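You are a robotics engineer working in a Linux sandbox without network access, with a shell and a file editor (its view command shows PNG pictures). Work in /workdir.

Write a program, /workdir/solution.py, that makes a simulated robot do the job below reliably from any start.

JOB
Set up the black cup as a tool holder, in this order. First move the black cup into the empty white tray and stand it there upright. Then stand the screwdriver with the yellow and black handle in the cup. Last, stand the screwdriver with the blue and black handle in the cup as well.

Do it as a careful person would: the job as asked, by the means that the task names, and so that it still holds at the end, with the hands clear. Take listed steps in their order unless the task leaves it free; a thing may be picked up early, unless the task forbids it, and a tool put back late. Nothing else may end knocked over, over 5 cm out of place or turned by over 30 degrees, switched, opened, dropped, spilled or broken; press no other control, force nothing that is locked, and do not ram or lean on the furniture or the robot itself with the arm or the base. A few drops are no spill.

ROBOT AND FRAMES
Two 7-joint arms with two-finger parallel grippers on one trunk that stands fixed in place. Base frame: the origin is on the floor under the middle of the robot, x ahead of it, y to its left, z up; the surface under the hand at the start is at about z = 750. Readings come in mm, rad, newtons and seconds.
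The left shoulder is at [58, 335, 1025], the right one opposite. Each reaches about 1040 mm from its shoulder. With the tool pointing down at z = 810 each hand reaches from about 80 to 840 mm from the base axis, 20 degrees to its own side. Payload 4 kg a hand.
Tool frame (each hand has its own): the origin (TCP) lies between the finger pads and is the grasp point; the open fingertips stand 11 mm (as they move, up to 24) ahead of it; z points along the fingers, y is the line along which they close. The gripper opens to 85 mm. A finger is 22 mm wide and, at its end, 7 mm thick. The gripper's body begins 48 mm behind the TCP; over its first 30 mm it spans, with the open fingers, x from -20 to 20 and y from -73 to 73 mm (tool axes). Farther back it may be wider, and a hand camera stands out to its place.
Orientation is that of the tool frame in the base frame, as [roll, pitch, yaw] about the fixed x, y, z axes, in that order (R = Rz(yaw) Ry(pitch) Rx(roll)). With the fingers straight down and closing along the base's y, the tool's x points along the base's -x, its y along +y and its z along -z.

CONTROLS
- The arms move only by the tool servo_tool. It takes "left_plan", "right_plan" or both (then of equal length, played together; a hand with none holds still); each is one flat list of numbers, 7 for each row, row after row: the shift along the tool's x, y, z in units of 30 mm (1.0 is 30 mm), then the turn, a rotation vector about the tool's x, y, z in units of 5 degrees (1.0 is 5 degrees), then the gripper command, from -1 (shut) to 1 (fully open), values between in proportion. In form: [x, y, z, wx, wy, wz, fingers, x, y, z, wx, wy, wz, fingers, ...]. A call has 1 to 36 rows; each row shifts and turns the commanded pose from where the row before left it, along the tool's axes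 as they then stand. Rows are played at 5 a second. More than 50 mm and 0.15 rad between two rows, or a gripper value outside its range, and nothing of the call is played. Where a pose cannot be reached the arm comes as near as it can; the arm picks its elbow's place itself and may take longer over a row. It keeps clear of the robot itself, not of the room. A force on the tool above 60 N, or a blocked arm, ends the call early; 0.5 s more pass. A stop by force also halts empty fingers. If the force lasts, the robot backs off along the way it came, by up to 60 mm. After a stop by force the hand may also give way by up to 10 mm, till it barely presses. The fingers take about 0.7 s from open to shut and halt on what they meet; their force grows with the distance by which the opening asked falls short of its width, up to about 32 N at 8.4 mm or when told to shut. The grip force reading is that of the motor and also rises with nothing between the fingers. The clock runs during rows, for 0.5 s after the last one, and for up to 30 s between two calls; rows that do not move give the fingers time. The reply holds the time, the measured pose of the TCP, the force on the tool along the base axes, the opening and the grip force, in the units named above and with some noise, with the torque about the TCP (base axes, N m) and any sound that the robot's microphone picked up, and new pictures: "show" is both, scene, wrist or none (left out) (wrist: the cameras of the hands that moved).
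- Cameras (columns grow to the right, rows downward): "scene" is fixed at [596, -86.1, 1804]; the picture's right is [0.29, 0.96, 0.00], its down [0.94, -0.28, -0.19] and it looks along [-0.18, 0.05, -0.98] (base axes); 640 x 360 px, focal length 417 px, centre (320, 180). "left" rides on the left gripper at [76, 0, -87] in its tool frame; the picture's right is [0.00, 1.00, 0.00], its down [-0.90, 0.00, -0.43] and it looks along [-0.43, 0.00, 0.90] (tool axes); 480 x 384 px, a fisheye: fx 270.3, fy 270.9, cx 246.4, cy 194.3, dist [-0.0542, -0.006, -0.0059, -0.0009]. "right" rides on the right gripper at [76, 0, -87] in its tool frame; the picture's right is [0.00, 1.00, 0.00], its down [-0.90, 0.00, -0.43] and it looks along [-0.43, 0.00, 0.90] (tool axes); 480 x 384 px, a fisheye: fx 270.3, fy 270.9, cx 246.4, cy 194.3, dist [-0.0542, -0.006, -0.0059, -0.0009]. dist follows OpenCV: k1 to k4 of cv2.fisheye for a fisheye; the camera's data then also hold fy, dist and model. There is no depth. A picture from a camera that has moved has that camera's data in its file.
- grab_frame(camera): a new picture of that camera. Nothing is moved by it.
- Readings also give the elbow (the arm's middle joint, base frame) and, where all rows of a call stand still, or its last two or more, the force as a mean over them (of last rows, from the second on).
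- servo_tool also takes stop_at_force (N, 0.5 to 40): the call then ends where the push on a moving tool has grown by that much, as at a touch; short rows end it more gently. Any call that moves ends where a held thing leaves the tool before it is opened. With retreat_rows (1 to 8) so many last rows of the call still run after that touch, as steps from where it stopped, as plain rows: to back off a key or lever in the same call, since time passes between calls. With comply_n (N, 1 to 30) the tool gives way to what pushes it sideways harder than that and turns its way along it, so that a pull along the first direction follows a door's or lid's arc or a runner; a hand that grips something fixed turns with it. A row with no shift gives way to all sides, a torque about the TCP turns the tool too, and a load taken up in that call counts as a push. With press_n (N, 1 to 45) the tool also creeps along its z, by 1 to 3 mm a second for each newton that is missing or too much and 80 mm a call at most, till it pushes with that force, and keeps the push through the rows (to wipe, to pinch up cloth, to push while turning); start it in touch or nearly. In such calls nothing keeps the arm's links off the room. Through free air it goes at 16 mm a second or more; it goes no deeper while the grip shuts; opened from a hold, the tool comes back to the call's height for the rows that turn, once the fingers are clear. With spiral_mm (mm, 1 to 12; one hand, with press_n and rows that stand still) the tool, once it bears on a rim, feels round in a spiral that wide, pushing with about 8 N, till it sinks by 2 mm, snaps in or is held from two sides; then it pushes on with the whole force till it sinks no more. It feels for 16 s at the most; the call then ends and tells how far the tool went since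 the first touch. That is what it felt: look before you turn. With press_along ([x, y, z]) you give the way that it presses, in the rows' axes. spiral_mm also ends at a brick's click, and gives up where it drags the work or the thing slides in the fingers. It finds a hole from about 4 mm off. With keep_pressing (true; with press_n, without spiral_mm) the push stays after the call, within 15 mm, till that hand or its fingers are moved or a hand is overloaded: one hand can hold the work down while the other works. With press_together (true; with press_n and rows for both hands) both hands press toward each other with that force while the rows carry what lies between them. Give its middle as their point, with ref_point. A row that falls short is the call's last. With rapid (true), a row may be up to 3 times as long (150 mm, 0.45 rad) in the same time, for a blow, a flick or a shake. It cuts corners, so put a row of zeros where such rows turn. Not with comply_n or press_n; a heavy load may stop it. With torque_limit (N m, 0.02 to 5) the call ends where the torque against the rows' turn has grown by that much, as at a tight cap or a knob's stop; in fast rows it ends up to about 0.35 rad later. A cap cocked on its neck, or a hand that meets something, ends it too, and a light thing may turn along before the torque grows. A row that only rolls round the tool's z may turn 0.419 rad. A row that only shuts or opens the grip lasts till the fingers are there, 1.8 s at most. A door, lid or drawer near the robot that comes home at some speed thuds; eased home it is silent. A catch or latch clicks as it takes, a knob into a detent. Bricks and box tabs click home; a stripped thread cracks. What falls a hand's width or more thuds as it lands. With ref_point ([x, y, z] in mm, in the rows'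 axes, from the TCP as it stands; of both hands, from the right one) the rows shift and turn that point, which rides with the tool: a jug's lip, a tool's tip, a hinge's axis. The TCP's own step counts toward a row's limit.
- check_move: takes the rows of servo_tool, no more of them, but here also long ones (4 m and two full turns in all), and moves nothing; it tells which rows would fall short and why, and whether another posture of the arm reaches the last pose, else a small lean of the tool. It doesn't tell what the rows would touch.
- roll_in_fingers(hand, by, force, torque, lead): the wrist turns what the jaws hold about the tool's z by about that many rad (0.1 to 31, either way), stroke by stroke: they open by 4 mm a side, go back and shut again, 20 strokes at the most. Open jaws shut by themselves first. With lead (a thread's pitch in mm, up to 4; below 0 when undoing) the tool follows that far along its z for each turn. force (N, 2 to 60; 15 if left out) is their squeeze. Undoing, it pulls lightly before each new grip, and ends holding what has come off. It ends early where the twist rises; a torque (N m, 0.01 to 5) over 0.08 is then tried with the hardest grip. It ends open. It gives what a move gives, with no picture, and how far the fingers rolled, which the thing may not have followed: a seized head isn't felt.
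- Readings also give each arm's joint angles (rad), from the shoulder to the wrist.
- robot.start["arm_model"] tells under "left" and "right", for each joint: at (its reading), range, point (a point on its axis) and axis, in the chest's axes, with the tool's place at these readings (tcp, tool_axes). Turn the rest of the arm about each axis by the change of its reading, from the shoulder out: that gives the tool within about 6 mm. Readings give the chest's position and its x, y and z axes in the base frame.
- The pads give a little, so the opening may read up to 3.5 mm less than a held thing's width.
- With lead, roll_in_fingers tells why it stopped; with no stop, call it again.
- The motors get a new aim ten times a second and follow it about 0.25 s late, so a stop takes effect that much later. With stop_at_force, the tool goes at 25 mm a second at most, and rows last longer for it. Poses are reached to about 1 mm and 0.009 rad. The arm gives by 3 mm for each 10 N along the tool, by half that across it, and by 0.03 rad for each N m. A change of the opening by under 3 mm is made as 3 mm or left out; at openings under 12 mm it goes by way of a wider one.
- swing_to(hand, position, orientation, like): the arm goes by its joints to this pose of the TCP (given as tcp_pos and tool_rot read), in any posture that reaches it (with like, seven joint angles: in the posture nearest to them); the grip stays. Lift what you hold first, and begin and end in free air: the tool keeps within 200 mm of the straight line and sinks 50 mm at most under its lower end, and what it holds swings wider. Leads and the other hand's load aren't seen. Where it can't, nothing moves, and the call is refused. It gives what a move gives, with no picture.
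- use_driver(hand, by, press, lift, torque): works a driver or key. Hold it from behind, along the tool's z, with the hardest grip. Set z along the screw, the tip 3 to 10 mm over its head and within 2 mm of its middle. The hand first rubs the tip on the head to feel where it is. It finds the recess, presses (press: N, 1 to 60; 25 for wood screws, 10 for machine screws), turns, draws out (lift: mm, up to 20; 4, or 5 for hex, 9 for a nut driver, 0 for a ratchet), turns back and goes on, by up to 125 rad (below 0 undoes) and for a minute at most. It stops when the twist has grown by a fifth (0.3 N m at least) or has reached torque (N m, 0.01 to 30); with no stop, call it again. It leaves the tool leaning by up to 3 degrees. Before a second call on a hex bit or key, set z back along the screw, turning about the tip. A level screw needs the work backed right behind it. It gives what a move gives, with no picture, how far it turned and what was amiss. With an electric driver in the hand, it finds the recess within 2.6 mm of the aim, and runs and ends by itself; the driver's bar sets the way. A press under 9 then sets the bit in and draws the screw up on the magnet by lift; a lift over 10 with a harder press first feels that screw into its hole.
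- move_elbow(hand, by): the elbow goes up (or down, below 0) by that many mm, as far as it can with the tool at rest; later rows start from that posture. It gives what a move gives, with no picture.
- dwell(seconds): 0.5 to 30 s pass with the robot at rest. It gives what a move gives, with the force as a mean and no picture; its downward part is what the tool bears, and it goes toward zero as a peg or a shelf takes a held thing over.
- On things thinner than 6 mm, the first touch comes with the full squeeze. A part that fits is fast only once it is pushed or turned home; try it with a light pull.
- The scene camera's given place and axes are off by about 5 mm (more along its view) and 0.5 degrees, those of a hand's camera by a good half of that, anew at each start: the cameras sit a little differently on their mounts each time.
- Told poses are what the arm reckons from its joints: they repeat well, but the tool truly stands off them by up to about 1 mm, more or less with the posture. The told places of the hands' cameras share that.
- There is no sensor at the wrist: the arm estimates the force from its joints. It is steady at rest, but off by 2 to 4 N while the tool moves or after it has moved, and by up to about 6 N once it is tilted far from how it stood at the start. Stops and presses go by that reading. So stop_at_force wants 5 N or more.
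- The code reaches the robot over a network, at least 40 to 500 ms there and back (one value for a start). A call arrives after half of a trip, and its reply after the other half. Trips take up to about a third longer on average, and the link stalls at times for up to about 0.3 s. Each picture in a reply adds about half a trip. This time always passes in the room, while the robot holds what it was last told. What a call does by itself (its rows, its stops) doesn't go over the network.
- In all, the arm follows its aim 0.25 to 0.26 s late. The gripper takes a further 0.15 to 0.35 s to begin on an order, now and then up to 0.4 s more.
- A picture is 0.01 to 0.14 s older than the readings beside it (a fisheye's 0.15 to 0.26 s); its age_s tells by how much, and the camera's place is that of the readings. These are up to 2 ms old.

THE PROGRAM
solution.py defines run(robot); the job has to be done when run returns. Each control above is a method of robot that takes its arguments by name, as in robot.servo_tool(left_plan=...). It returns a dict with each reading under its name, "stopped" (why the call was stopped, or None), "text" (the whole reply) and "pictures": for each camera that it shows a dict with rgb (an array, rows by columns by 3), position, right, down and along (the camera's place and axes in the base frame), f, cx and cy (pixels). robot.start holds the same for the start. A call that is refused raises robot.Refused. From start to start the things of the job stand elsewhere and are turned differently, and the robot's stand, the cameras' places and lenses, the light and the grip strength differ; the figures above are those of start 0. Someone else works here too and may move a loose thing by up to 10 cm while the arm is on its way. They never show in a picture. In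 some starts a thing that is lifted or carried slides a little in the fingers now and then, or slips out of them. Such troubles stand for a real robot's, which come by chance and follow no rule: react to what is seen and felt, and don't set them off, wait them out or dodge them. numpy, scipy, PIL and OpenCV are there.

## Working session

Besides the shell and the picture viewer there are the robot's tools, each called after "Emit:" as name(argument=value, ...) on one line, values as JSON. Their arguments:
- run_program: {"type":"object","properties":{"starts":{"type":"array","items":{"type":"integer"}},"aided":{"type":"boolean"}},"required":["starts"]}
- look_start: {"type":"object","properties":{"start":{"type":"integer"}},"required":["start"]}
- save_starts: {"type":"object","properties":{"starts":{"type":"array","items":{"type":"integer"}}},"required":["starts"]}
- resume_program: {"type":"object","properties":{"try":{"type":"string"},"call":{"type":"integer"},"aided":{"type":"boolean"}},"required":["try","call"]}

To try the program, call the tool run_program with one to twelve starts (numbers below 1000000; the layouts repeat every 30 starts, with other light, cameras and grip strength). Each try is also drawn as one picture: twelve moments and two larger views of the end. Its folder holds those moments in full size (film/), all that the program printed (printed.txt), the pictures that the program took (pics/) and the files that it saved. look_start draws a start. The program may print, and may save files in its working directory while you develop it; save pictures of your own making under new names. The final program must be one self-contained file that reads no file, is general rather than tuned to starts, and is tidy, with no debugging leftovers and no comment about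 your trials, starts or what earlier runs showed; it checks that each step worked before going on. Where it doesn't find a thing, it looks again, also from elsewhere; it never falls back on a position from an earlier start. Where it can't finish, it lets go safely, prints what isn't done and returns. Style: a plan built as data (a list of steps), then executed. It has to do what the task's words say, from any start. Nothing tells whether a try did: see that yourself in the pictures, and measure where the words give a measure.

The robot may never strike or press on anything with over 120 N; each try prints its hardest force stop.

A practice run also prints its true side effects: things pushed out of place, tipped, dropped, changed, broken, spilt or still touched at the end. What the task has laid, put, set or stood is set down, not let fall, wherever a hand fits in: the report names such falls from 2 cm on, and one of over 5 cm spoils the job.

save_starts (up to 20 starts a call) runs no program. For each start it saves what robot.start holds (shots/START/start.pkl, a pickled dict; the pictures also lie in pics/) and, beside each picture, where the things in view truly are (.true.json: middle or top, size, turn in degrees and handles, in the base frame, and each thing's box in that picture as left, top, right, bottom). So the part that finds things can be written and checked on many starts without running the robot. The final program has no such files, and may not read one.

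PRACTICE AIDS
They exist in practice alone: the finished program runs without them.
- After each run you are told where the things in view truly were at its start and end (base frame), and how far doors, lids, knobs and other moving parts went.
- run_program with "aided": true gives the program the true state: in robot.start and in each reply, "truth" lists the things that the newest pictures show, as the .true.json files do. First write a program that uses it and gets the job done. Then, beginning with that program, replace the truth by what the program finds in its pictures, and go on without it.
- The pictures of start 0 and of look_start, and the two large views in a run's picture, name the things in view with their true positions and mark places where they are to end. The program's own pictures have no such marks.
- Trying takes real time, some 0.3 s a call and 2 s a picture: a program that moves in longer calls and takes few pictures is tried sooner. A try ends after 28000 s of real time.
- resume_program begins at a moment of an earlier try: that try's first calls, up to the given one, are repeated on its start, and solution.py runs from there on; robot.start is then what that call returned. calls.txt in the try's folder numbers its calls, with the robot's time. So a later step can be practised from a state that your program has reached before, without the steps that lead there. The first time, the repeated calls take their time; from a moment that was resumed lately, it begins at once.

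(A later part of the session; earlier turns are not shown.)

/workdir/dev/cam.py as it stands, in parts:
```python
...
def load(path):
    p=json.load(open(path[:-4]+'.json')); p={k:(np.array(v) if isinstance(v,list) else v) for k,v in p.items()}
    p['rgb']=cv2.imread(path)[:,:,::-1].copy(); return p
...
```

View /tmp/v.png

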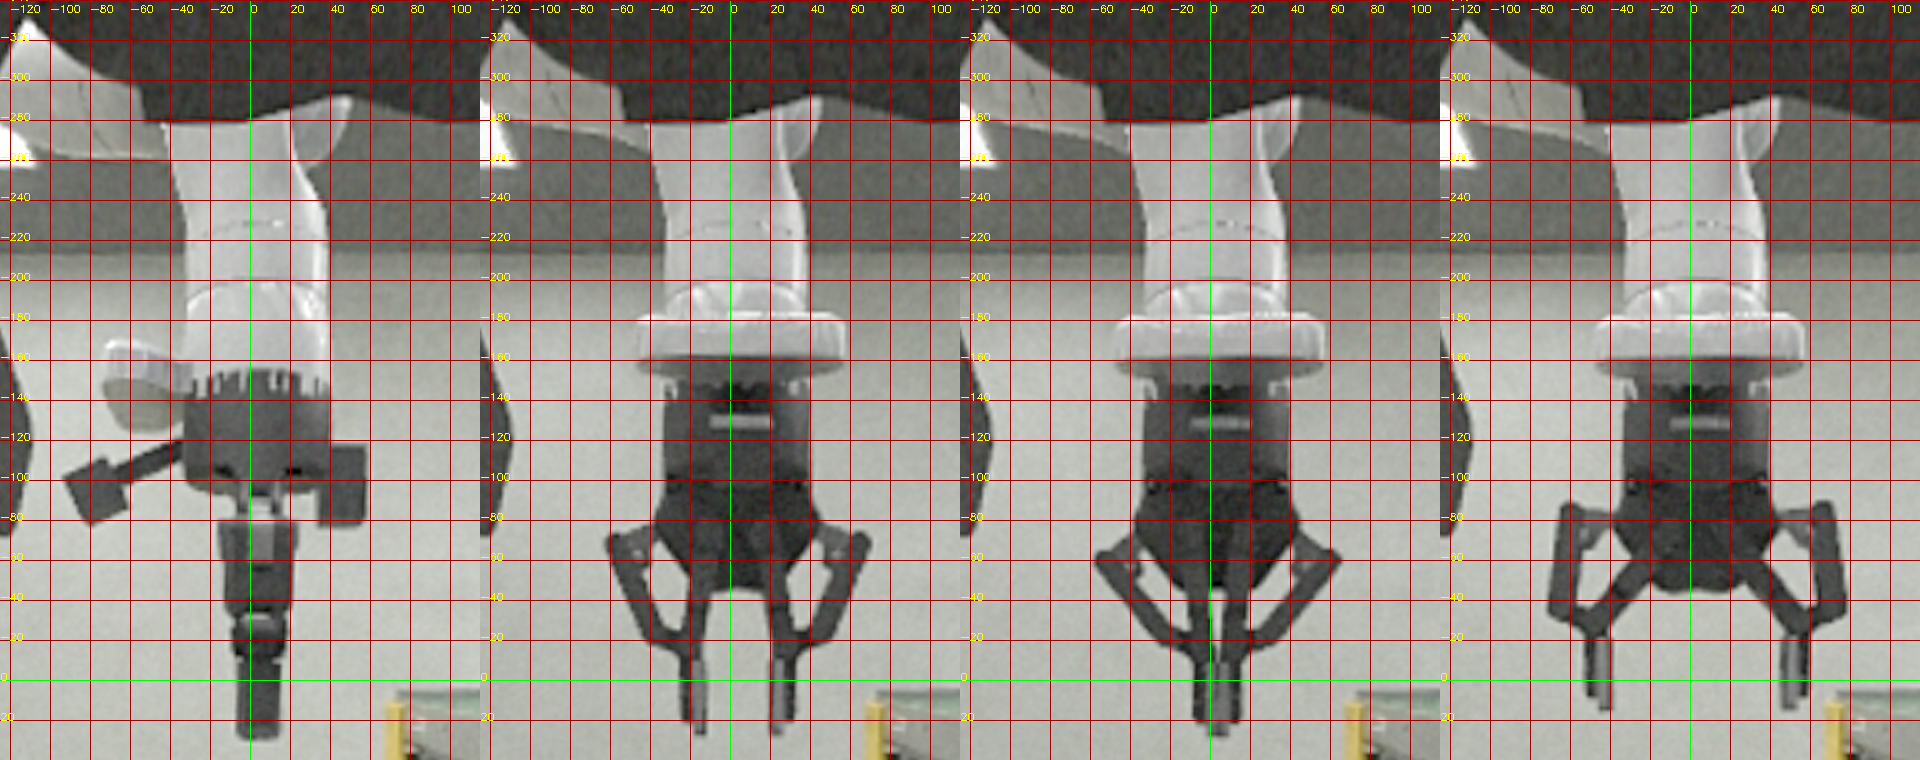

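```bash
cd /workdir; mkdir -p src; cat > src/10_head.py <<'E'
"""Stand the black cup in the white tray, then stand two screwdrivers in the cup.

Things are found by fitting their known shapes to the pictures.  Grasps and
postures are chosen with a model of the arms and of what stands on the bench.
Lengths are in mm and angles in rad, in the base frame unless said otherwise.
"""
from collections import namedtuple
from itertools import product

import cv2
import numpy as np
from scipy import ndimage
from scipy.spatial.transform import Rotation

UP = np.array([0.0, 0.0, 1.0])
HANDS = {"left": 1, "right": -1}
BENCH_Z = 750.0
FIXTURE_Z = 895.0

CUP_HEIGHT, CUP_RIM, CUP_FOOT, CUP_WALL, CUP_FLOOR = 125.0, 64.5, 52.0, 2.5, 4.0
TRAY_HALF, TRAY_HEIGHT, TRAY_FLOOR = np.array([110.0, 80.0]), 30.0, 3.0

# A screwdriver, measured from its butt: coloured cap, black grip, coloured collar, shaft.
DRIVER_LENGTH = {"yellow": 204.0, "blue": 214.0}
CAP_END, COLLAR_START, HANDLE_END = 18.0, 80.0, 104.0
PROFILE = ([0, 2, 6, 12, 55, 80, 93, 101, 104, 104.1, 214], [7, 11, 15, 16.3, 15.8, 12.5, 13.3, 11, 6, 3, 3])
HANDLE_RADIUS = 16.0
LYING_SLOPE = 0.035

FULL_GAP = 85.0
FINGERTIP = 24.0

Pose = namedtuple("Pose", "p R")
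Rod = namedtuple("Rod", "butt axis")
Tray = namedtuple("Tray", "centre yaw")


class Trouble(Exception):
    """A step did not go as planned and has to be taken up anew."""


# ---------------------------------------------------------------- geometry

def unit(v):
    v = np.asarray(v, float)
    return v / np.maximum(np.linalg.norm(v, axis=-1, keepdims=True), 1e-9)


def heading(angle):
    """The level unit vector(s) at this angle from the base's x."""
    angle = np.asarray(angle, float)
    return np.stack([np.cos(angle), np.sin(angle), np.zeros_like(angle)], -1)


def turn(axis, angle):
    return Rotation.from_rotvec(np.multiply.outer(angle, axis)).as_matrix()


def turn_between(R, S):
    """The rotation vector that takes R to S, in R's own axes."""
    return Rotation.from_matrix(np.swapaxes(R, -1, -2) @ S).as_rotvec()


def axes(z, towards):
    """Tool axes with this z, and with x as near to `towards` as can be."""
    z = unit(z)
    x = unit(towards - z * np.dot(towards, z))
    return np.column_stack([x, np.cross(z, x), z])


def shifted(pose, by):
    return Pose(pose.p + by, pose.R)


def stacked(poses):
    return Pose(np.array([pose.p for pose in poses]), np.array([pose.R for pose in poses]))


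def to_base(pose, points):
    """Tool-frame points in the base frame, for one pose or a stack of them."""
    return pose.p[..., None, :] + points @ np.swapaxes(pose.R, -1, -2)


def between(start, goals, step, angle):
    """Poses from `start` through all `goals`, no farther apart than `step` and `angle`."""
    poses = []
    for goal in goals:
        w = turn_between(start.R, goal.R)
        count = int(max(1, np.ceil(np.linalg.norm(goal.p - start.p) / step), np.ceil(np.linalg.norm(w) / angle)))
        for part in np.arange(1, count + 1) / count:
            poses.append(Pose(start.p + part * (goal.p - start.p), start.R @ turn(w, part)))
        start = goal
    return poses


def level_distance(a, b):
    return np.linalg.norm((np.asarray(a) - b)[..., :2], axis=-1)


def balls_along(a, b, radius, count):
    return np.column_stack([np.linspace(a, b, count), np.broadcast_to(radius, count)])


def rod_balls(rod, colour):
    stations = np.r_[np.linspace(12, 92, 6), np.linspace(112, DRIVER_LENGTH[colour] - 3, 8)]
    return np.column_stack([rod.butt + stations[:, None] * rod.axis, np.interp(stations, *PROFILE)])


def hand_balls(gap):
    """The gripper, its camera and the wrist as balls (x, y, z, radius) in the tool frame."""
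    back = 13.0 * (gap / FULL_GAP) ** 3
    balls = [(80, 0, -97, 18), (55, 0, -110, 9), (-42, 0, -92, 17), (-42, 0, -108, 17), (0, 0, -70, 25),
             (0, 0, -110, 40), (0, 0, -150, 40), (0, 0, -190, 40), (0, 0, -230, 42), (0, 0, -270, 50)]
    for side in (-1, 1):
        balls += [(x, side * (gap / 2 + 6), z - back, 7) for x in (-5, 5) for z in (17, 5, -7)]
        balls += [(x, side * (gap / 2 + y), z - back, 9) for x in (-6, 6) for y, z in ((6, -23), (22, -25))]
        balls += [(0, side * (gap / 4 + 38), -45 - back, 14), (0, side * 56, -66 - back, 14),
                  (0, side * 22, -75, 24), (9, side * (gap / 4 + 10), -42, 12), (-9, side * (gap / 4 + 10), -42, 12),
                  (57, side * 28, -154, 24)]
    return np.array(balls, float)


E
cat > src/20_chain.py <<'E'
# ---------------------------------------------------------------- arm model

class Chain:
    """Forward and inverse kinematics of one arm, for many postures at once."""

    NEUTRAL = np.array([0.0, 0.3, 0.0, 1.4, 0.0, 0.8, 0.0])
    STIFFNESS = np.array([0.05, 0.1, 0.5, 0.0, 0.15, 0.05, 0.05])
    MARGIN = np.array([0.3, 0.3, 0.3, 0.1, 0.3, 0.15, 0.3])

    def __init__(self, model, chest):
        self.at = np.array(model["at"])
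        self.axis = unit(model["axis"])
        self.point = np.array(model["point"]) + chest
        self.tcp = np.array(model["tcp"]) + chest
        self.tool = Rotation.from_matrix(np.array(model["tool_axes"]).T).as_matrix()
        self.low, self.high = np.array(model["range"]).T + np.outer([1, -1], self.MARGIN)

    def forward(self, q):
        """The tool poses, and the joints' axes and points, at the postures q."""
        R, t = np.tile(np.eye(3), (len(q), 1, 1)), np.zeros((len(q), 3))
        joint_axes, points = [], []
        for axis, point, angle in zip(self.axis, self.point, (q - self.at).T):
            joint_axes.append(R @ axis)
            points.append(R @ point + t)
            R = R @ turn(axis, angle)
            t = points[-1] - R @ point
        return Pose(R @ self.tcp + t, R @ self.tool), np.stack(joint_axes, 1), np.stack(points, 1)

    def solve(self, goal, q, rounds=12, relax=0.0):
        """Postures near q that reach the stacked goals, and which of them do."""
        for left in range(rounds, -1, -1):
            pose, joint_axes, points = self.forward(q)
            miss = np.hstack([(goal.p - pose.p) / 300, (pose.R @ turn_between(pose.R, goal.R)[..., None])[..., 0]])
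            size = np.linalg.norm(miss, axis=1, keepdims=True)
            if not left:
                return q, size[:, 0] < 0.005
            J = np.concatenate([np.cross(joint_axes, pose.p[:, None] - points) / 300, joint_axes], 2)
            ease = relax * self.STIFFNESS * (self.NEUTRAL - q) * (left > 5)
            want = miss * np.minimum(1, 0.5 / (size + 1e-9)) - (ease[:, None] @ J)[:, 0]
            damping = (1e-3 + 0.05 * np.minimum(size, 0.5))[..., None] * np.eye(6)
            step = J @ np.linalg.solve(np.swapaxes(J, 1, 2) @ J + damping, want[..., None])
            q = np.clip(q + ease + step[..., 0], self.low, self.high)

    def strain(self, q):
        """How awkward the postures are: far from neutral or close to a joint's end."""
        room = np.minimum(q - self.low, self.high - q)
        return (self.STIFFNESS * (q - self.NEUTRAL) ** 2).sum(-1) + np.exp(-room / 0.15).sum(-1)

    def postures(self, goal, now):
        """The easiest elbow-up posture for each stacked goal, and which goals have one."""
        seeds = np.array([[self.at[0] + self.at[2] * np.sign(self.axis[0, 2] * self.axis[2, 2]), 0.4, 0, 1.4, 0, bend, roll]
                          for bend in (1.2, -0.5) for roll in (-2.0, 0.0, 2.0)])
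        count = len(goal.p)
        many = Pose(*(np.repeat(part, len(seeds), 0) for part in goal))
        q, good = self.solve(many, np.tile(seeds, (count, 1)), rounds=40, relax=0.6)
        good &= self.forward(q)[2][:, 3, 2] > self.point[1, 2] + 20
        cost = np.where(good, self.strain(q) + 0.05 * np.abs(q - now).max(1), np.inf).reshape(count, -1)
        return q.reshape(count, -1, 7)[np.arange(count), cost.argmin(1)], np.isfinite(cost.min(1))

    def follow(self, q, legs):
        """Track a list of stacked goals from the postures q: the last postures, success and worst strain."""
        good, worst = np.ones(len(q), bool), self.strain(q)
        for goal in legs:
            q, reached = self.solve(goal, q)
            good, worst = good & reached, np.maximum(worst, self.strain(q))
        return q, good, worst

    def balls(self, q, tool_balls):
        """Centres and radii of balls that fill the arm and what rides on its tool, at the postures q."""
        pose, _, points = self.forward(q)
        parts = np.linspace(0, 1, 6)[:, None]
        links = [points[:, None, a] + parts * (points[:, None, b] - points[:, None, a]) for a, b in ((1, 3), (3, 5))]
        return np.concatenate([to_base(pose, tool_balls[:, :3])] + links, 1), np.r_[tool_balls[:, 3], [62.0] * 12]


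E
cat > /tmp/a.py <<'E'
exec(open('/workdir/src/10_head.py').read()+open('/workdir/src/20_chain.py').read())
import pickle,time
s=pickle.load(open('/workdir/shots/0/start.pkl','rb'))
np.set_printoptions(precision=2,suppress=True,linewidth=150)
for h,q,p in [('right',[1.319,0.688,0.705,1.92,0.965,0.175,1.358],[560.6,-9.8,900.6]),('left',[-0.508,0.757,-0.782,1.861,0.724,0.831,2.487],[491.6,331.1,815.7]),('right',[-0.134,1.948,-2.923,1.991,1.555,1.833,3.061],[450,-66.5,1041.9])]:
    c=Chain(s['arm_model'][h],np.array(s['chest position']))
    print(c.forward(np.array([q]))[0].p-p)
    G=[]
    for yaw in np.radians(np.arange(-180,180,30)):
        t=heading(yaw); b=np.radians(45)
        G.append(Pose(np.array([520,HANDS[h]*300,780.]),axes(t*np.sin(b)-UP*np.cos(b),t)))
    t0=time.time(); q,ok=c.postures(stacked(G),c.at); print(time.time()-t0)
    print(np.column_stack([q,ok,c.strain(q)]))
E
python3 /tmp/a.py
```

```text
[[ 0.75 -0.46 -0.36]]
0.03394675254821777
[[ 0.24  1.32  0.62  0.81 -0.48  1.89 -2.75  0.    2.8 ]
 [ 0.29  1.23  0.21  0.9   0.07  1.76 -2.75  0.    1.97]
 [ 0.46  1.12  0.2   1.2   0.32  1.46 -2.55  1.    0.78]
 [ 0.65  0.99  0.26  1.58  0.55  1.05 -2.42  1.    0.56]
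 [ 0.46  0.87 -0.14  1.97 -1.83 -0.93  0.38  1.    0.76]
 [ 0.59  0.82  0.15  2.34 -0.93 -0.7  -0.1   1.    0.84]
 [ 0.12  0.83  0.01  2.43 -0.09 -1.   -0.04  0.    1.2 ]
 [-0.4   0.83 -0.15  2.4   0.68 -0.77  0.19  1.    1.05]
 [-1.01  1.11 -0.89  2.05 -0.08  0.18  1.64  1.    0.75]
 [-0.62  0.99 -0.38  1.67 -0.53  0.9   2.35  1.    0.53]
 [-0.38  1.1  -0.22  1.28 -0.36  1.36  2.51  1.    0.67]
 [-0.19  1.22 -0.16  0.95 -0.17  1.7   2.73  1.    1.67]]
[[-0.13  0.3  -0.61]]
0.03278470039367676
[[ 0.24  1.32  0.62  0.81 -0.48  1.89 -2.75  0.    2.8 ]
 [-0.18  1.22 -0.16  0.95 -0.17  1.7   2.73  1.    1.68]
 [-0.38  1.1  -0.21  1.28 -0.37  1.37  2.51  1.    0.68]
 [-0.57  0.97 -0.29  1.67 -0.62  0.94  2.42  1.    0.57]
 [-1.01  1.11 -0.89  2.05 -0.08  0.18  1.64  1.    0.75]
 [-0.4   0.83 -0.14  2.4   0.68 -0.77  0.19  1.    1.06]
 [ 0.13  0.83  0.01  2.43 -0.09 -1.   -0.04  0.    1.2 ]
 [ 0.59  0.82  0.15  2.34 -0.93 -0.7  -0.1   1.    0.84]
 [ 0.46  0.87 -0.14  1.97 -1.83 -0.93  0.38  1.    0.76]
 [ 0.65  0.99  0.26  1.58  0.55  1.05 -2.42  1.    0.56]
 [ 0.46  1.12  0.2   1.2   0.32  1.46 -2.55  1.    0.78]
 [ 0.29  1.23  0.21  0.9   0.07  1.76 -2.75  0.    1.97]]
[[ 0.3   0.37 -0.81]]
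0.03275179862976074
[[ 0.24  1.32  0.62  0.81 -0.48  1.89 -2.75  0.    2.8 ]
 [ 0.29  1.23  0.21  0.9   0.07  1.76 -2.75  0.    1.97]
 [ 0.46  1.12  0.2   1.2   0.32  1.46 -2.55  1.    0.78]
 [ 0.65  0.99  0.26  1.58  0.55  1.05 -2.42  1.    0.56]
 [ 0.46  0.87 -0.14  1.97 -1.83 -0.93  0.38  1.    0.76]
 [ 0.59  0.82  0.15  2.34 -0.93 -0.7  -0.1   1.    0.84]
 [ 0.12  0.83  0.01  2.43 -0.09 -1.   -0.04  0.    1.2 ]
 [-0.4   0.83 -0.15  2.4   0.68 -0.77  0.19  1.    1.05]
 [-1.01  1.11 -0.89  2.05 -0.08  0.18  1.64  1.    0.75]
 [-0.62  0.99 -0.38  1.67 -0.53  0.9   2.35  1.    0.53]
 [-0.38  1.1  -0.22  1.28 -0.36  1.36  2.51  1.    0.67]
 [-0.19  1.22 -0.16  0.95 -0.17  1.7   2.73  1.    1.67]]
```

```bash
cd /workdir; cat > src/40_bench.py <<'E'
# ---------------------------------------------------------------- what stands on the bench

class Bench:
    """Where the things were last seen, and how far any ball keeps from them."""

    # Tall machines flank the work area: (start ahead of the fixtures' front, least |y|, top).
    FLANKS = ((-10, 350, 830), (70, 335, 1030), (-90, 620, 3000))

    def __init__(self):
        self.cup = None
        self.tray = None
        self.rods = {}
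        self.fixture_distance = None
        self.front = None
        self.near_limit = None

    def to_fixtures(self, points):
        cells = np.moveaxis((points[..., :2] - GRID_CORNER) / GRID_STEP, -1, 0)
        aside = ndimage.map_coordinates(self.fixture_distance, cells, order=1, mode="nearest")
        gaps = [box_distance(aside, points[..., 2] - FIXTURE_Z)]
        gaps += [box_distance(self.front + ahead - points[..., 0], side - np.abs(points[..., 1]), points[..., 2] - top)
                 for ahead, side, top in self.FLANKS]
        return np.min(gaps, 0)

    def to_cup(self, points):
        height = points[..., 2] - self.cup[2]
        wall = np.interp(height, [0, 90, CUP_HEIGHT], [CUP_FOOT, CUP_RIM - 2, CUP_RIM]) - CUP_WALL / 2
        return np.hypot(level_distance(points, self.cup) - wall, np.maximum(height - CUP_HEIGHT, 0)) - CUP_WALL / 2

    def to_tray(self, points):
        local = np.abs((points - self.tray.centre) @ turn(UP, self.tray.yaw))
        return box_distance(local[..., 0] - TRAY_HALF[0], local[..., 1] - TRAY_HALF[1],
                            points[..., 2] - BENCH_Z - TRAY_HEIGHT)

    def clearance(self, points, radii, without=()):
        """The least gap between the balls (last axis) and all that is not named in `without`."""
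        parts = {"top": lambda at: at[..., 2] - BENCH_Z, "fixtures": self.to_fixtures,
                 "cup": self.to_cup, "tray": self.to_tray}
        gaps = [distance(points) for name, distance in parts.items() if name not in without]
        gaps += [to_rod(points, rod, colour) for colour, rod in self.rods.items() if colour not in without]
        return (np.min(gaps, 0) - radii).min(-1)


def box_distance(*beyond):
    """The distance to a box from how far a point is beyond each pair of its faces; below 0 inside."""
    beyond = np.array(beyond)
    return np.linalg.norm(np.maximum(beyond, 0), axis=0) + np.minimum(beyond.max(0), 0)


def to_rod(points, rod, colour):
    station = np.clip((points - rod.butt) @ rod.axis, 10, DRIVER_LENGTH[colour])
    return np.linalg.norm(points - rod.butt - station[..., None] * rod.axis, axis=-1) - np.interp(station, *PROFILE)


def lying_rod(x, y, yaw):
    return Rod(np.array([x, y, BENCH_Z + HANDLE_RADIUS + 1]), unit(heading(yaw) - LYING_SLOPE * UP))


E
cat > src/50_arm.py <<'E'
# ---------------------------------------------------------------- moving an arm

class Arm:
    """One arm with its gripper: its readings and its checked motions."""

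    def __init__(self, robot, readings, name, bench):
        self.robot, self.readings, self.name, self.bench = robot, readings, name, bench
        self.side = HANDS[name]
        self.chain = Chain(robot.start["arm_model"][name], np.array(robot.start["chest position"]))
        self.other = None
        self.asked_gap = FULL_GAP
        self.load = np.zeros((0, 4))
        self.load_name = None
        rest = Pose(np.array([300.0, 440.0 * self.side, 1130.0]),
                    axes(np.array([0.35, -0.3 * self.side, -1.0]), np.array([0.0, -self.side, 0.0])))
        self.rest = self.chain.postures(stacked([rest]), self.q)[0][0]

    @property
    def pose(self):
        return Pose(np.array(self.readings[f"{self.name}_tcp_pos"], float),
                    Rotation.from_euler("xyz", self.readings[f"{self.name}_tool_rot"]).as_matrix())

    @property
    def q(self):
        return np.array(self.readings[f"{self.name}_joint angles"], float)

    @property
    def gap(self):
        return self.readings[f"{self.name}_finger_gap"]

    def rows(self, poses):
        rows, last = [], self.pose
        for pose in poses:
            rows.append([*(last.R.T @ (pose.p - last.p) / 30), *(np.degrees(turn_between(last.R, pose.R)) / 5),
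                         2 * self.asked_gap / FULL_GAP - 1])
            last = pose
        return rows

    def play(self, rows, **options):
        """Play the rows; tell why they were stopped, if they were."""
        for first in range(0, len(rows), 36):
            plan = [float(value) for row in rows[first:first + 36] for value in row]
            self.readings.update(self.robot.servo_tool(**{f"{self.name}_plan": plan}, **options))
            if self.readings["stopped"]:
                return self.readings["stopped"]
        return None

    def reaches(self, *goals):
        plan = [float(value) for row in self.rows(goals) for value in row]
        return "fall short" not in self.robot.check_move(**{f"{self.name}_plan": plan})["text"]

    def glide(self, *goals, step=25.0):
        """Go along straight lines through free air."""
        stopped = self.play(self.rows(between(self.pose, goals, step, 0.1)))
        if stopped or np.linalg.norm(self.pose.p - goals[-1].p) > 8:
            raise Trouble(f"the {self.name} hand did not arrive ({stopped or 'out of reach'})")

    def feel(self, goal, step=5.0, force=8.0):
        """Go slowly toward the goal; tell whether something was touched on the way."""
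        return bool(self.play(self.rows(between(self.pose, [goal], step, 0.03)), stop_at_force=force))

    def grip(self, gap):
        self.asked_gap = gap
        self.play(self.rows([self.pose] * 3))

    def clearance(self, q, tool_balls, without=()):
        """The least gap to the bench's things and to the other arm at each of the postures."""
        points, radii = self.chain.balls(q, tool_balls)
        theirs, their_radii = self.other.chain.balls(self.other.q[None], hand_balls(FULL_GAP)[:10])
        apart = np.linalg.norm(points[:, :, None] - theirs[0], axis=-1) - radii[:, None] - their_radii
        return np.minimum(self.bench.clearance(points, radii, without), apart.min((1, 2)) - 40)

    def route(self, goal):
        """Postures that lead to the goal by straight, clear moves of the joints."""
        balls = np.vstack([hand_balls(max(self.gap, 30.0)), self.load])
        without = (self.load_name,)
        parts = np.linspace(0, 1, 17)[:, None]
        ends = self.clearance(np.array([self.q, goal]), balls, without)
        wanted = np.minimum(45, np.minimum(ends[0] - 4 + 150 * parts[:, 0], ends[1] - 4 + 150 * parts[::-1, 0]))
        if (self.clearance(self.q + parts * (goal - self.q), balls, without) >= wanted).all():
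            return [goal]
        vias = (self.q + goal) / 2 + np.random.default_rng(0).normal(0, 0.45, (150, 7))
        vias = np.clip(vias, self.chain.low, self.chain.high)
        for via in sorted(vias, key=lambda v: np.linalg.norm(v - self.q) + np.linalg.norm(v - goal)):
            path = np.vstack([self.q + parts * (via - self.q), via + parts * (goal - via)])
            if (self.clearance(path, balls, without) >= np.repeat(wanted, 2)).all():
                return [via, goal]
        raise Trouble(f"the {self.name} arm has no clear way")

    def swing(self, goal):
        """Go to a posture, in pieces short enough that the way is the one that was checked."""
        for end in self.route(goal):
            start = self.q
            count = int(np.ceil(np.abs((end - start) * [1, 1, 1, 1, 0.7, 0.7, 0.4]).max() / 0.9))
            for q in start + np.arange(1, count + 1)[:, None] / count * (end - start):
                if np.abs(q - self.q).max() < 0.02:
                    continue
                pose = self.chain.forward(q[None])[0]
                self.readings.update(self.robot.swing_to(
                    hand=self.name, position=pose.p[0].tolist(), like=q.tolist(),
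                    orientation=Rotation.from_matrix(pose.R[0]).as_euler("xyz").tolist()))
                if self.readings["stopped"]:
                    raise Trouble(f"the {self.name} arm was stopped ({self.readings['stopped']})")

    def park(self):
        self.swing(self.rest)


E
cat > src/60_plan.py <<'E'
# ---------------------------------------------------------------- choosing grasps and ways

CUP_GAP, ROD_GAP, LET_GO_GAP = 44.0, 62.0, 52.0
GRIP_STATION = 38.0
HOVER = 75.0
LEAN = np.radians(20)

Choice = namedtuple("Choice", "cost arm q hover pose extra")


def options(arm, hovers, poses, balls, without, extras, costs):
    """The candidates that the arm can swing to and go straight on from, the best first."""
    hover, pose = stacked(hovers), stacked(poses)
    q, good = arm.chain.postures(hover, arm.q)
    end, reached, strain = arm.chain.follow(q, [pose])
    gap = np.minimum(arm.clearance(end, balls, without), arm.clearance((q + end) / 2, balls, without))
    cost = np.asarray(costs) + strain + 0.08 * np.abs(q - arm.q).max(1) + 3 * np.exp(-np.maximum(gap, -20) / 10)
    return [Choice(cost[i], arm, q[i], hovers[i], poses[i], (extras[i], gap[i]))
            for i in np.argsort(cost) if good[i] and reached[i]]


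def rim_grasp(cup, angle, tilt, way):
    """A pinch of the cup's wall, the tool leaning by `tilt` along the rim with its camera on top."""
    out, along = heading(angle), way * heading(angle + np.pi / 2)
    depth = min(6.0, 15 * np.cos(tilt) - 13.5 * np.sin(tilt) - 3)
    p = cup + (CUP_RIM - 2.5) * out - 11 * np.sin(tilt) * along + (CUP_HEIGHT - depth) * UP
    return Pose(p, axes(np.sin(tilt) * along - np.cos(tilt) * UP, along))


def hover_over(pose, height=HOVER):
    return shifted(pose, height * unit(UP - pose.R[:, 2]))


def cup_grasps(arms, cup):
    kinds = list(product(np.radians(np.arange(0, 360, 15)), np.radians([0, 15, 25, 35, 42, 48, 53, 58, 63]), (-1, 1)))
    poses = [rim_grasp(cup, *kind) for kind in kinds]
    hovers = [hover_over(pose) for pose in poses]
    costs = [2.5 * tilt ** 2 for _, tilt, _ in kinds]
    found = [options(arm, hovers, poses, hand_balls(CUP_GAP), ("cup",), kinds, costs) for arm in arms]
    return sorted(sum(found, []), key=lambda choice: choice.cost)


def cup_way(bench, start):
    """Corners for the cup's foot from `start` to over the tray: low, and round the fixtures if it can be."""
    vias = np.array([(x, y, 0.0) for x in range(400, 950, 40) for y in range(-280, 300, 40)])
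    vias = np.vstack([(start + bench.tray.centre) / 2, vias])
    parts = np.linspace(0, 1, 14)[:, None]
    ways = []
    for height, toll in ((55.0, 0.0), (FIXTURE_Z - BENCH_Z + 25, 300.0)):
        first, last = np.r_[start[:2], BENCH_Z + height], np.r_[bench.tray.centre[:2], BENCH_Z + height]
        vias[:, 2] = BENCH_Z + height
        path = np.concatenate([first + parts * (vias[:, None] - first), last + parts * (vias[:, None] - last)], 1)
        gap = bench.to_fixtures(path) - CUP_RIM if not toll else np.full(path.shape[:2], 50.0)
        wanted = np.minimum(25, np.minimum(gap[:, :1], gap[:, 14:15]))
        cost = (toll + level_distance(vias, first) + level_distance(vias, last)
                + 20 * np.maximum(wanted - gap, 0).sum(1) + 0.1 * np.abs(level_distance(vias, first) - level_distance(vias, last)))
        ways.append((cost.min(), [first, vias[cost.argmin()].copy(), last]))
    return min(ways, key=lambda way: way[0])[1]


def carried(grasp, foot, to, yaw):
    """The tool's pose when the cup that it holds is taken from `foot` to `to` and turned by `yaw`."""
    spin = turn(UP, yaw)
    return Pose(to + spin @ (grasp.p - foot), spin @ grasp.R)


def cup_carry(arm, q, grasp, foot, way):
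    """The poses that take the held cup along the way with the least strain, or None."""
    first, via, last = way
    low = np.r_[last[:2], BENCH_Z + TRAY_FLOOR]
    stops = [(first, 0), ((first + via) / 2, 0.25), (via, 0.5), ((via + last) / 2, 0.75), (last, 1), (low, 1)]
    yaws = np.radians(np.arange(-120, 121, 15))
    paths = [[carried(grasp, foot, to, part * yaw) for to, part in stops] for yaw in yaws]
    end, good, strain = arm.chain.follow(np.tile(q, (len(yaws), 1)), [stacked(leg) for leg in zip(*paths)])
    good &= arm.clearance(end, hand_balls(CUP_GAP), ("cup",)) > 5
    cost = np.where(good, strain + arm.chain.strain(end) + 0.3 * yaws ** 2, np.inf)
    return paths[cost.argmin()][:-1] if good.any() else None


def handle_grasp(rod, tilt, way=1):
    """A grasp of a lying handle, the tool leaning by `tilt` toward the tip; `way` 1 has the camera on that side."""
    along = unit(rod.axis * [1, 1, 0])
    R = axes(np.sin(tilt) * along - np.cos(tilt) * UP, way * along)
    reach = (FINGERTIP * np.cos(tilt) + 11 * np.sin(tilt) + 3 - HANDLE_RADIUS) / np.cos(tilt)
    return Pose(rod.butt + GRIP_STATION * rod.axis - reach * R[:, 2], R)


def handle_grasps(arms, rod, colour, kinds):
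    poses = [handle_grasp(rod, *kind) for kind in kinds]
    hovers = [shifted(pose, HOVER * UP) for pose in poses]
    costs = [0.25 * rank for rank in range(len(kinds))]
    found = [options(arm, hovers, poses, hand_balls(ROD_GAP), ("top", colour), kinds, costs) for arm in arms]
    return sorted(sum(found, []), key=lambda choice: choice.cost)


def in_tool(pose, rod):
    return Rod(pose.R.T @ (rod.butt - pose.p), pose.R.T @ rod.axis)


def in_base(pose, rod):
    return Rod(pose.p + pose.R @ rod.butt, pose.R @ rod.axis)


def holding_at(held, rod, below):
    """The tool's pose that puts the held screwdriver at `rod`, with the fingers pointing toward `below`."""
    R = axes(rod.axis, below) @ axes(held.axis, np.array([0.0, 0.0, 1.0])).T
    return Pose(rod.butt - R @ held.butt, R)


def standing_rod(cup, colour, angle):
    """A screwdriver on its tip in the cup, leaning toward `angle`, its handle just short of the rim."""
    toward = heading(angle)
    axis = -np.sin(LEAN) * toward - np.cos(LEAN) * UP
    at_rim = cup + CUP_HEIGHT * UP + (CUP_RIM - CUP_WALL - 3 - HANDLE_RADIUS / np.cos(LEAN)) * toward
    tip = at_rim + (CUP_HEIGHT - CUP_FLOOR) / np.cos(LEAN) * axis
    return Rod(tip - DRIVER_LENGTH[colour] * axis, axis)


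def standing_pose(cup, colour, held, angle, roll):
    rod = standing_rod(cup, colour, angle)
    return holding_at(held, rod, turn(rod.axis, roll) @ heading(angle))


def standings(arm, colour, held):
    """Ways to stand the held screwdriver in the cup, the best first."""
    bench = arm.bench
    kinds = list(product(np.radians(np.arange(0, 360, 15)), np.radians([0, -25, 25, -50, 50])))
    poses = [standing_pose(bench.cup, colour, held, *kind) for kind in kinds]
    hovers = [shifted(pose, (CUP_HEIGHT + 25) * UP) for pose in poses]
    handle = rod_balls(held, colour)[:6]
    beside = bench.clearance(to_base(stacked(poses), handle[:, :3]), handle[:, 3], ("cup", colour))
    costs = np.array([0.8 * roll ** 2 for _, roll in kinds]) + 3 * np.exp(-np.maximum(beside, -20) / 10)
    found = options(arm, hovers, poses, hand_balls(LET_GO_GAP), (colour,), kinds, costs)
    return [choice for choice in found if choice.extra[1] > 2]


E
cat > dev/proto.py <<'E'
GRID_CORNER=np.array([150.,-800.]); GRID_STEP=4.0
import pickle
np.set_printoptions(precision=1,suppress=True,linewidth=200)
class P:
    def __init__(s,robot):
        s.robot=robot; s.bench=Bench(); s.rd=dict(robot.start); s.T={}; s.log=[]
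        s.arms=[Arm(robot,s.rd,n,s.bench) for n in HANDS]; s.arms[0].other,s.arms[1].other=s.arms[1],s.arms[0]
        s.take(robot.start)
        m=np.ones((275,400),bool); X,Y=np.meshgrid(150+4*np.arange(275),-800+4*np.arange(400),indexing='ij')
        s.m=m; s.XY=X,Y; s.fix()
    def fix(s):
        X,Y=s.XY; h=s.T.get('tester hood',{'centre':[723,-265]})['centre']
        m=(abs(X-h[0]-5)<62)&(Y>h[1]-190)&(Y<h[1]+120)
        if 'board tray' in s.T: c=s.T['board tray']['centre']; m|=(abs(X-c[0])<90)&(abs(Y-c[1])<113)
        s.bench.fixture_distance=4*(ndimage.distance_transform_edt(~m)-ndimage.distance_transform_edt(m)); s.bench.front=h[0]-55
    def take(s,r):
        for t in r.get('truth',[]): s.T[t['name']]=t
        b=s.bench; c=s.T['cup']; b.cup=np.array(c['centre'])-[0,0,62.5]
        t=s.T['parts tray']; b.tray=Tray(np.r_[t['centre'][:2],750.],np.radians(t['yaw']+90))
        for col,n in (('yellow','cross screwdriver'),('blue','flat screwdriver')):
            t=s.T[n]; a=unit(np.array(t['centre'])-t['handles'][0])
            b.rods[col]=Rod(np.array(t['centre'])-a*DRIVER_LENGTH[col]/2+[0,0,1.5*(t['centre'][2]<770)],a) if t['centre'][2]>770 else lying_rod(*(np.array(t['centre'])-heading(np.radians(t['yaw']))*DRIVER_LENGTH[col]/2)[:2],np.radians(t['yaw']))
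    def look(s,tag,*cams):
        for c in cams:
            r=s.robot.grab_frame(camera=c); s.take(r)
            s.log.append(dict(tag=tag,cam=c,pic=r['pictures'][c],truth=r['truth'],rd={k:v for k,v in s.rd.items() if k not in('pictures','truth')}))
        print('  [%s] t=%.1f'%(tag,s.rd['time_s']),*['%s %s y%s t%s;'%(n[:5],s.T[n]['centre'],s.T[n]['yaw'],s.T[n]['tilt']) for n in ('cup','parts tray','cross screwdriver','flat screwdriver')])
    def st(s,a,tag): print('  ',tag,a.pose.p,'gap',a.gap,s.rd[a.name+'_finger_force'],'F',s.rd[a.name+'_wrist_force'],'q',np.round(a.q,2).tolist(),s.rd['stopped'],[l for l in s.rd['text'].split('\n') if l.split(':')[0] not in s.robot.start and 'joints allow' not in l])
    def cup(s):
        b=s.bench
        for tries in range(3):
            way=cup_way(b,b.cup)
            for ch in cup_grasps(s.arms,b.cup)[:30]:
                q=ch.arm.chain.follow(ch.q[None],[stacked([ch.pose])])[0][0]
                path=cup_carry(ch.arm,q,ch.pose,b.cup,way)
                if path: break
            a=ch.arm; print('cup grasp',a.name,np.degrees(ch.extra[0][:2]),ch.extra,ch.cost,way)
            a.other.park(); a.grip(CUP_GAP); a.swing(ch.q); old=b.cup.copy(); s.look('cup_hover',a.name,'scene'); s.st(a,'hover')
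            if level_distance(old,b.cup)<3: break
            print('CUP MOVED')
        print('reach',a.reaches(ch.pose,*path))
        a.glide(hover_over(ch.pose,35)); a.feel(ch.pose); s.st(a,'down'); a.grip(0); s.st(a,'shut'); s.look('cup_shut',a.name)
        a.glide(path[0],step=12); s.st(a,'lift'); s.look('cup_lift',a.name,a.other.name)
        a.glide(*path[1:],step=20); s.st(a,'over'); s.look('cup_over',a.name,a.other.name,'scene')
        end=shifted(path[-1],np.r_[(b.tray.centre-b.cup)[:2],0]); a.glide(end)
        h=way[2][2]-753
        a.feel(shifted(end,-UP*(h-12))); a.feel(shifted(end,-UP*(h+8)),step=2.5,force=6); s.st(a,'set'); print('   nominal z',end.p[2]-h); s.look('cup_set',a.name)
        a.grip(CUP_GAP); a.glide(hover_over(a.pose,110)); s.look('cup_done',a.name,a.other.name,'scene')
    def rod(s,col):
        b=s.bench
        for tries in range(3):
            G=[g for g in handle_grasps(s.arms,b.rods[col],col,[(np.radians(t),1) for t in (45,38,30)]) if g.extra[1]>5]
            if not G: print('NO DIRECT',col); return
            ch=G[0]; a=ch.arm; print(col,'grasp',a.name,ch.extra,ch.cost)
            a.other.park(); a.grip(ROD_GAP); a.swing(ch.q); old=b.rods[col]; s.look(col+'_hover',a.name,'scene')
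            if level_distance(old.butt,b.rods[col].butt)<3: break
            print('ROD MOVED')
        a.glide(shifted(ch.pose,30*UP)); a.feel(ch.pose); s.st(a,'down'); a.grip(0); s.st(a,'shut'); s.look(col+'_shut',a.name)
        held=in_tool(a.pose,b.rods[col]); a.load=rod_balls(held,col); a.load_name=col
        a.glide(shifted(ch.hover,60*UP),step=15); s.st(a,'lift'); s.look(col+'_lift',a.name); print('   held',held,in_tool(a.pose,b.rods[col]))
        ch=standings(a,col,held)[0]; print(col,'stand',np.degrees(ch.extra[0]),ch.extra[1],ch.cost)
        a.swing(ch.q); s.st(a,'above'); s.look(col+'_above',a.name,a.other.name,'scene'); held=in_tool(a.pose,b.rods[col]); print('   held',held)
        pose=standing_pose(b.cup,col,held,*ch.extra[0])
        a.glide(shifted(pose,145*UP),shifted(pose,60*UP)); s.look(col+'_mid',a.name)
        a.feel(shifted(pose,12*UP)); a.feel(shifted(pose,-12*UP),step=2.5,force=6); s.st(a,'set'); print('   nominal',pose.p); s.look(col+'_set',a.name)
        a.grip(LET_GO_GAP); a.load=np.zeros((0,4)); a.load_name=None; s.look(col+'_open',a.name)
        a.glide(hover_over(a.pose,110),step=15); s.look(col+'_done',a.name,a.other.name,'scene')
def run(robot):
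    s=P(robot)
    try:
        for a in s.arms: a.park()
        s.look('survey','scene','left','right'); s.fix()
        s.cup(); s.rod('yellow'); s.rod('blue')
        for a in s.arms: a.park()
        s.look('end','scene','left','right')
    except (Trouble,robot.Refused) as e:
        print('TROUBLE',repr(e)); [s.st(a,'now') for a in s.arms]; s.look('trouble','scene','left','right')
    finally:
        pickle.dump(s.log,open('log.pkl','wb'))
E
cat src/10_head.py src/20_chain.py src/40_bench.py src/50_arm.py src/60_plan.py dev/proto.py > solution.py
```

```text
(no output)
```

Emit:
run_program(starts=[0,1], aided=true)

```text
start 0: the program ran to its end; ended at 61 s after 48 calls; force stops 0; side effects: none; picture: runs/007_start0/film.png
truly, at the start (base frame, mm): cup middle [669.0, -11.0, 813.0], turned -175.0 degrees; parts tray middle [435.0, 6.0, 765.0], turned 73.0 degrees; cross screwdriver middle [506.0, 297.0, 765.0], turned -37.0 degrees; flat screwdriver middle [491.0, -217.0, 765.0], turned 7.0 degrees
truly, at the end (base frame, mm): cup middle [435.0, 7.0, 817.0], turned 171.0 degrees; parts tray middle [435.0, 6.0, 765.0], turned 73.0 degrees; cross screwdriver middle [517.0, 296.0, 765.0], turned -37.0 degrees; flat screwdriver middle [491.0, -217.0, 765.0], turned 7.0 degrees; inspect button middle [672.0, 440.0, 808.0], slid to -0.0 (shut 0.0, open 3.0); read code button middle [672.0, 505.0, 808.0], slid to -0.0 (shut 0.0, open 3.0); calibrate button middle [672.0, 570.0, 808.0], slid to -0.0 (shut 0.0, open 3.0); power board middle [791.0, 328.0, 781.0], turned -89.0 degrees; power board middle [791.0, 255.0, 781.0], turned -92.0 degrees; blue bar lamp switch middle [672.0, 635.0, 814.0], turned to 35.0 degrees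 (shut -35.0, open 35.0); board tray middle [791.0, 255.0, 761.0], turned -90.0 degrees; plug-in relay middle [809.0, 318.0, 771.0], turned -89.0 degrees; power board middle [791.0, 182.0, 781.0], turned -90.0 degrees; plug-in relay middle [809.0, 244.0, 771.0], turned -92.0 degrees; power board middle [821.0, 553.0, 977.0], turned -89.0 degrees; ring light dial middle [672.0, 700.0, 814.0], turned to 100.0 degrees (shut -100.0, open 100.0)
truly, parts that move: inspect button slides from 0 (shut) to 3 (open) mm: -0 at the start, -0 to -0 on the way, -0 at the end; read code button slides from 0 (shut) to 3 (open) mm: -0 at the start, -0 to -0 on the way, -0 at the end; tester hood turns from 0 (shut) to 92 (open) degrees: -0 at the start, -0 to -0 on the way, -0 at the end; test button slides from 0 (shut) to 3 (open) mm: -0 at the start, -0 to -0 on the way, -0 at the end; tool drawer slides from 0 (shut) to 380 (open) mm: 0 at the start, 0 to 0 on the way, 0 at the end; calibrate button slides from 0 (shut) to 3 (open) mm: -0 at the start, -0 to -0 on the way, -0 at the end; blue bar lamp switch turns from -35 (shut) to 35 (open) degrees: 35 at the start, 35 to 35 on the way, 35 at the end; ring light dial turns from -100 (shut) to 100 (open) degrees: 100 at the start, 100 to 100 on the way, 100 at the end
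3.5 27.8 F [-0.5, -0.1, 0.5] q [0.79, 0.54, -0.04, 1.72, 0.04, 0.87, 0.72] stopped in row 6 (right hand): the force on the tool changed by as much as was asked; the commanded pose now lies on the row's line, as far along as the tool got ["stopped in row 6 (right hand): the force on the tool changed by as much as was asked; the commanded pose now lies on the row's line, as far along as the tool got"]
   nominal z 872.0
  [cup_set] t=35.2 cup [436.0, 7.0, 817.0] y171.0 t1; parts [435.0, 6.0, 765.0] y73.0 t0; cross [506.0, 297.0, 765.0] y-37.0 t0; flat  [491.0, -217.0, 765.0] y7.0 t0;
  [cup_done] t=38.8 cup [435.0, 7.0, 817.0] y171.0 t0; parts [435.0, 6.0, 765.0] y73.0 t0; cross [506.0, 297.0, 765.0] y-37.0 t0; flat  [491.0, -217.0, 765.0] y7.0 t0;
yellow grasp left ((np.float64(0.5235987755982988), 1), np.float64(169.18020391279794)) 1.7961452180500452
  [yellow_hover] t=53.1 cup [435.0, 7.0, 817.0] y171.0 t0; parts [435.0, 6.0, 765.0] y73.0 t0; cross [506.0, 297.0, 765.0] y-37.0 t0; flat  [491.0, -217.0, 765.0] y7.0 t0;
   down [448.8 340.1 779.4] gap 62.4 0.1 F [1.4, 1.8, 2.2] q [-0.91, 0.82, -0.74, 2.38, -0.33, -0.19, 1.4] None []
   shut [448.6 340.2 779.5] gap 33.5 32.0 F [1.5, 1.6, 1.1] q [-0.91, 0.82, -0.74, 2.38, -0.33, -0.19, 1.4] None ['left_mean force: [1.5, 1.62, 1.28]', 'right_mean force: [1.73, -0.81, 0.15]']
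  [yellow_shut] t=58.0 cup [435.0, 7.0, 817.0] y171.0 t0; parts [435.0, 6.0, 765.0] y73.0 t0; cross [506.0, 297.0, 765.0] y-37.0 t0; flat  [491.0, -217.0, 765.0] y7.0 t0;
TROUBLE Trouble('the left hand did not arrive (stopped in row 9 (left hand): the held thing left the tool; the commanded pose is now the measured one)')
   now [449.7 340.4 913.8] gap 0.0 25.1 F [0.6, 1.0, -0.5] q [-1.07, 0.36, -0.87, 2.25, -0.4, 0.35, 1.28] stopped in row 9 (left hand): the held thing left the tool; the commanded pose is now the measured one ['heard: thud', 'stopped in row 9 (left hand): the held thing left the tool; the commanded pose is now the measured one']
   now [ 300.1 -440.1 1129.8] gap 44.0 0.0 F [1.8, -0.6, 0.2] q [-0.43, -0.21, 0.4, 1.85, -0.35, 1.47, 2.47] stopped in row 9 (left hand): the held thing left the tool; the commanded pose is now the measured one ['heard: thud', 'stopped in row 9 (left hand): the held thing left the tool; the commanded pose is now the measured one']
  [trouble] t=60.5 cup [435.0, 7.0, 817.0] y171.0 t0; parts [435.0, 6.0, 765.0] y73.0 t0; cross [517.0, 296.0, 765.0] y-37.0 t0; flat  [491.0, -217.0, 765.0] y7.0 t0;

start 1: the program ran to its end; ended at 123 s after 71 calls; force stops 0; side effects: none; picture: runs/007_start1/film.png
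truly, at the start (base frame, mm): cup middle [991.0, -98.0, 813.0], turned 165.0 degrees; parts tray middle [489.0, 140.0, 765.0], turned -10.0 degrees; cross screwdriver middle [622.0, 240.0, 765.0], turned -90.0 degrees; flat screwdriver middle [482.0, -211.0, 765.0], turned 60.0 degrees; tester hood middle [723.0, -265.0, 837.0], turned to -0.0 degrees (shut 0.0, open 92.0)
truly, at the end (base frame, mm): cup middle [490.0, 141.0, 817.0], turned 180.0 degrees; parts tray middle [489.0, 140.0, 765.0], turned -10.0 degrees; cross screwdriver middle [622.0, 240.0, 765.0], turned -90.0 degrees; flat screwdriver middle [488.0, 179.0, 861.0], turned -90.0 degrees
truly, parts that move: tester hood turns from 0 (shut) to 92 (open) degrees: -0 at the start, -0 to -0 on the way, -0 at the end; test button slides from 0 (shut) to 3 (open) mm: -0 at the start, -0 to -0 on the way, -0 at the end; inspect button slides from 0 (shut) to 3 (open) mm: -0 at the start, -0 to -0 on the way, -0 at the end; read code button slides from 0 (shut) to 3 (open) mm: -0 at the start, -0 to -0 on the way, -0 at the end; tool drawer slides from 0 (shut) to 380 (open) mm: 0 at the start, 0 to 0 on the way, 0 at the end; spares drawer slides from 0 (shut) to 380 (open) mm: 0 at the start, 0 to 0 on the way, 0 at the end
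33, 1.52, -0.78, 0.02] None ['left_mean force: [-1.06, -1.37, -0.68]', 'right_mean force: [0.13, 1.24, -0.56]']
  [blue_shut] t=71.1 cup [490.0, 141.0, 817.0] y180.0 t0; parts [489.0, 140.0, 765.0] y-10.0 t0; cross [622.0, 240.0, 765.0] y-90.0 t0; flat  [482.0, -211.0, 765.0] y59.0 t1;
   lift [ 442.1 -280.7  912.9] gap 33.7 36.9 F [-0.7, 0.7, -2.1] q [-0.46, 0.4, 0.03, 2.27, 1.96, -0.88, -0.63] None []
  [blue_lift] t=74.3 cup [490.0, 141.0, 817.0] y180.0 t0; parts [489.0, 140.0, 765.0] y-10.0 t0; cross [622.0, 240.0, 765.0] y-90.0 t0; flat  [483.0, -211.0, 901.0] y59.0 t1;
   held Rod(butt=array([-25.6,  -1.1, -11. ]), axis=array([0.7, 0. , 0.7])) Rod(butt=array([-28.2,   0.6,  -8.8]), axis=array([0.7, 0. , 0.7]))
blue stand [90.  0.] 36.61164626274676 0.696167772774237
   above [ 488.8  193.4 1089. ] gap 33.7 36.6 F [0.5, 0.6, -1.2] q [0.74, 0.71, -0.02, 0.77, -0.28, 1.38, -2.29] None []
  [blue_above] t=89.3 cup [490.0, 141.0, 817.0] y180.0 t0; parts [489.0, 140.0, 765.0] y-10.0 t0; cross [622.0, 240.0, 765.0] y-90.0 t0; flat  [491.0, 174.0, 1009.0] y-88.0 t68;
   held Rod(butt=array([-26.9,  -1.2,  -9.2]), axis=array([0.7, 0. , 0.7]))
  [blue_mid] t=92.3 cup [490.0, 141.0, 817.0] y180.0 t0; parts [489.0, 140.0, 765.0] y-10.0 t0; cross [622.0, 240.0, 765.0] y-90.0 t0; flat  [489.0, 175.0, 920.0] y-91.0 t70;
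   set [489.  192.3 942.6] gap 33.7 37.4 F [-0.1, 1.1, -0.9] q [0.71, 0.75, -0.06, 1.18, -0.35, 0.94, -2.14] stopped in row 7 (right hand): the force on the tool changed by as much as was asked; the commanded pose now lies on the row's line, as far along as the tool got ["stopped in row 7 (right hand): the force on the tool changed by as much as was asked; the commanded pose now lies on the row's line, as far along as the tool got"]
   nominal [489.  191.7 939.8]
  [blue_set] t=97.7 cup [490.0, 141.0, 817.0] y180.0 t0; parts [489.0, 140.0, 765.0] y-10.0 t0; cross [622.0, 240.0, 765.0] y-90.0 t0; flat  [489.0, 175.0, 862.0] y-90.0 t70;
  [blue_open] t=99.9 cup [490.0, 141.0, 817.0] y180.0 t0; parts [489.0, 140.0, 765.0] y-10.0 t0; cross [622.0, 240.0, 765.0] y-90.0 t0; flat  [488.0, 179.0, 861.0] y-90.0 t67;
  [blue_done] t=102.7 cup [490.0, 141.0, 817.0] y180.0 t0; parts [489.0, 140.0, 765.0] y-10.0 t0; cross [622.0, 240.0, 765.0] y-90.0 t0; flat  [488.0, 179.0, 861.0] y-90.0 t67;
  [end] t=121.3 cup [490.0, 141.0, 817.0] y180.0 t0; parts [489.0, 140.0, 765.0] y-10.0 t0; cross [622.0, 240.0, 765.0] y-90.0 t0; flat  [488.0, 179.0, 861.0] y-90.0 t67;
```

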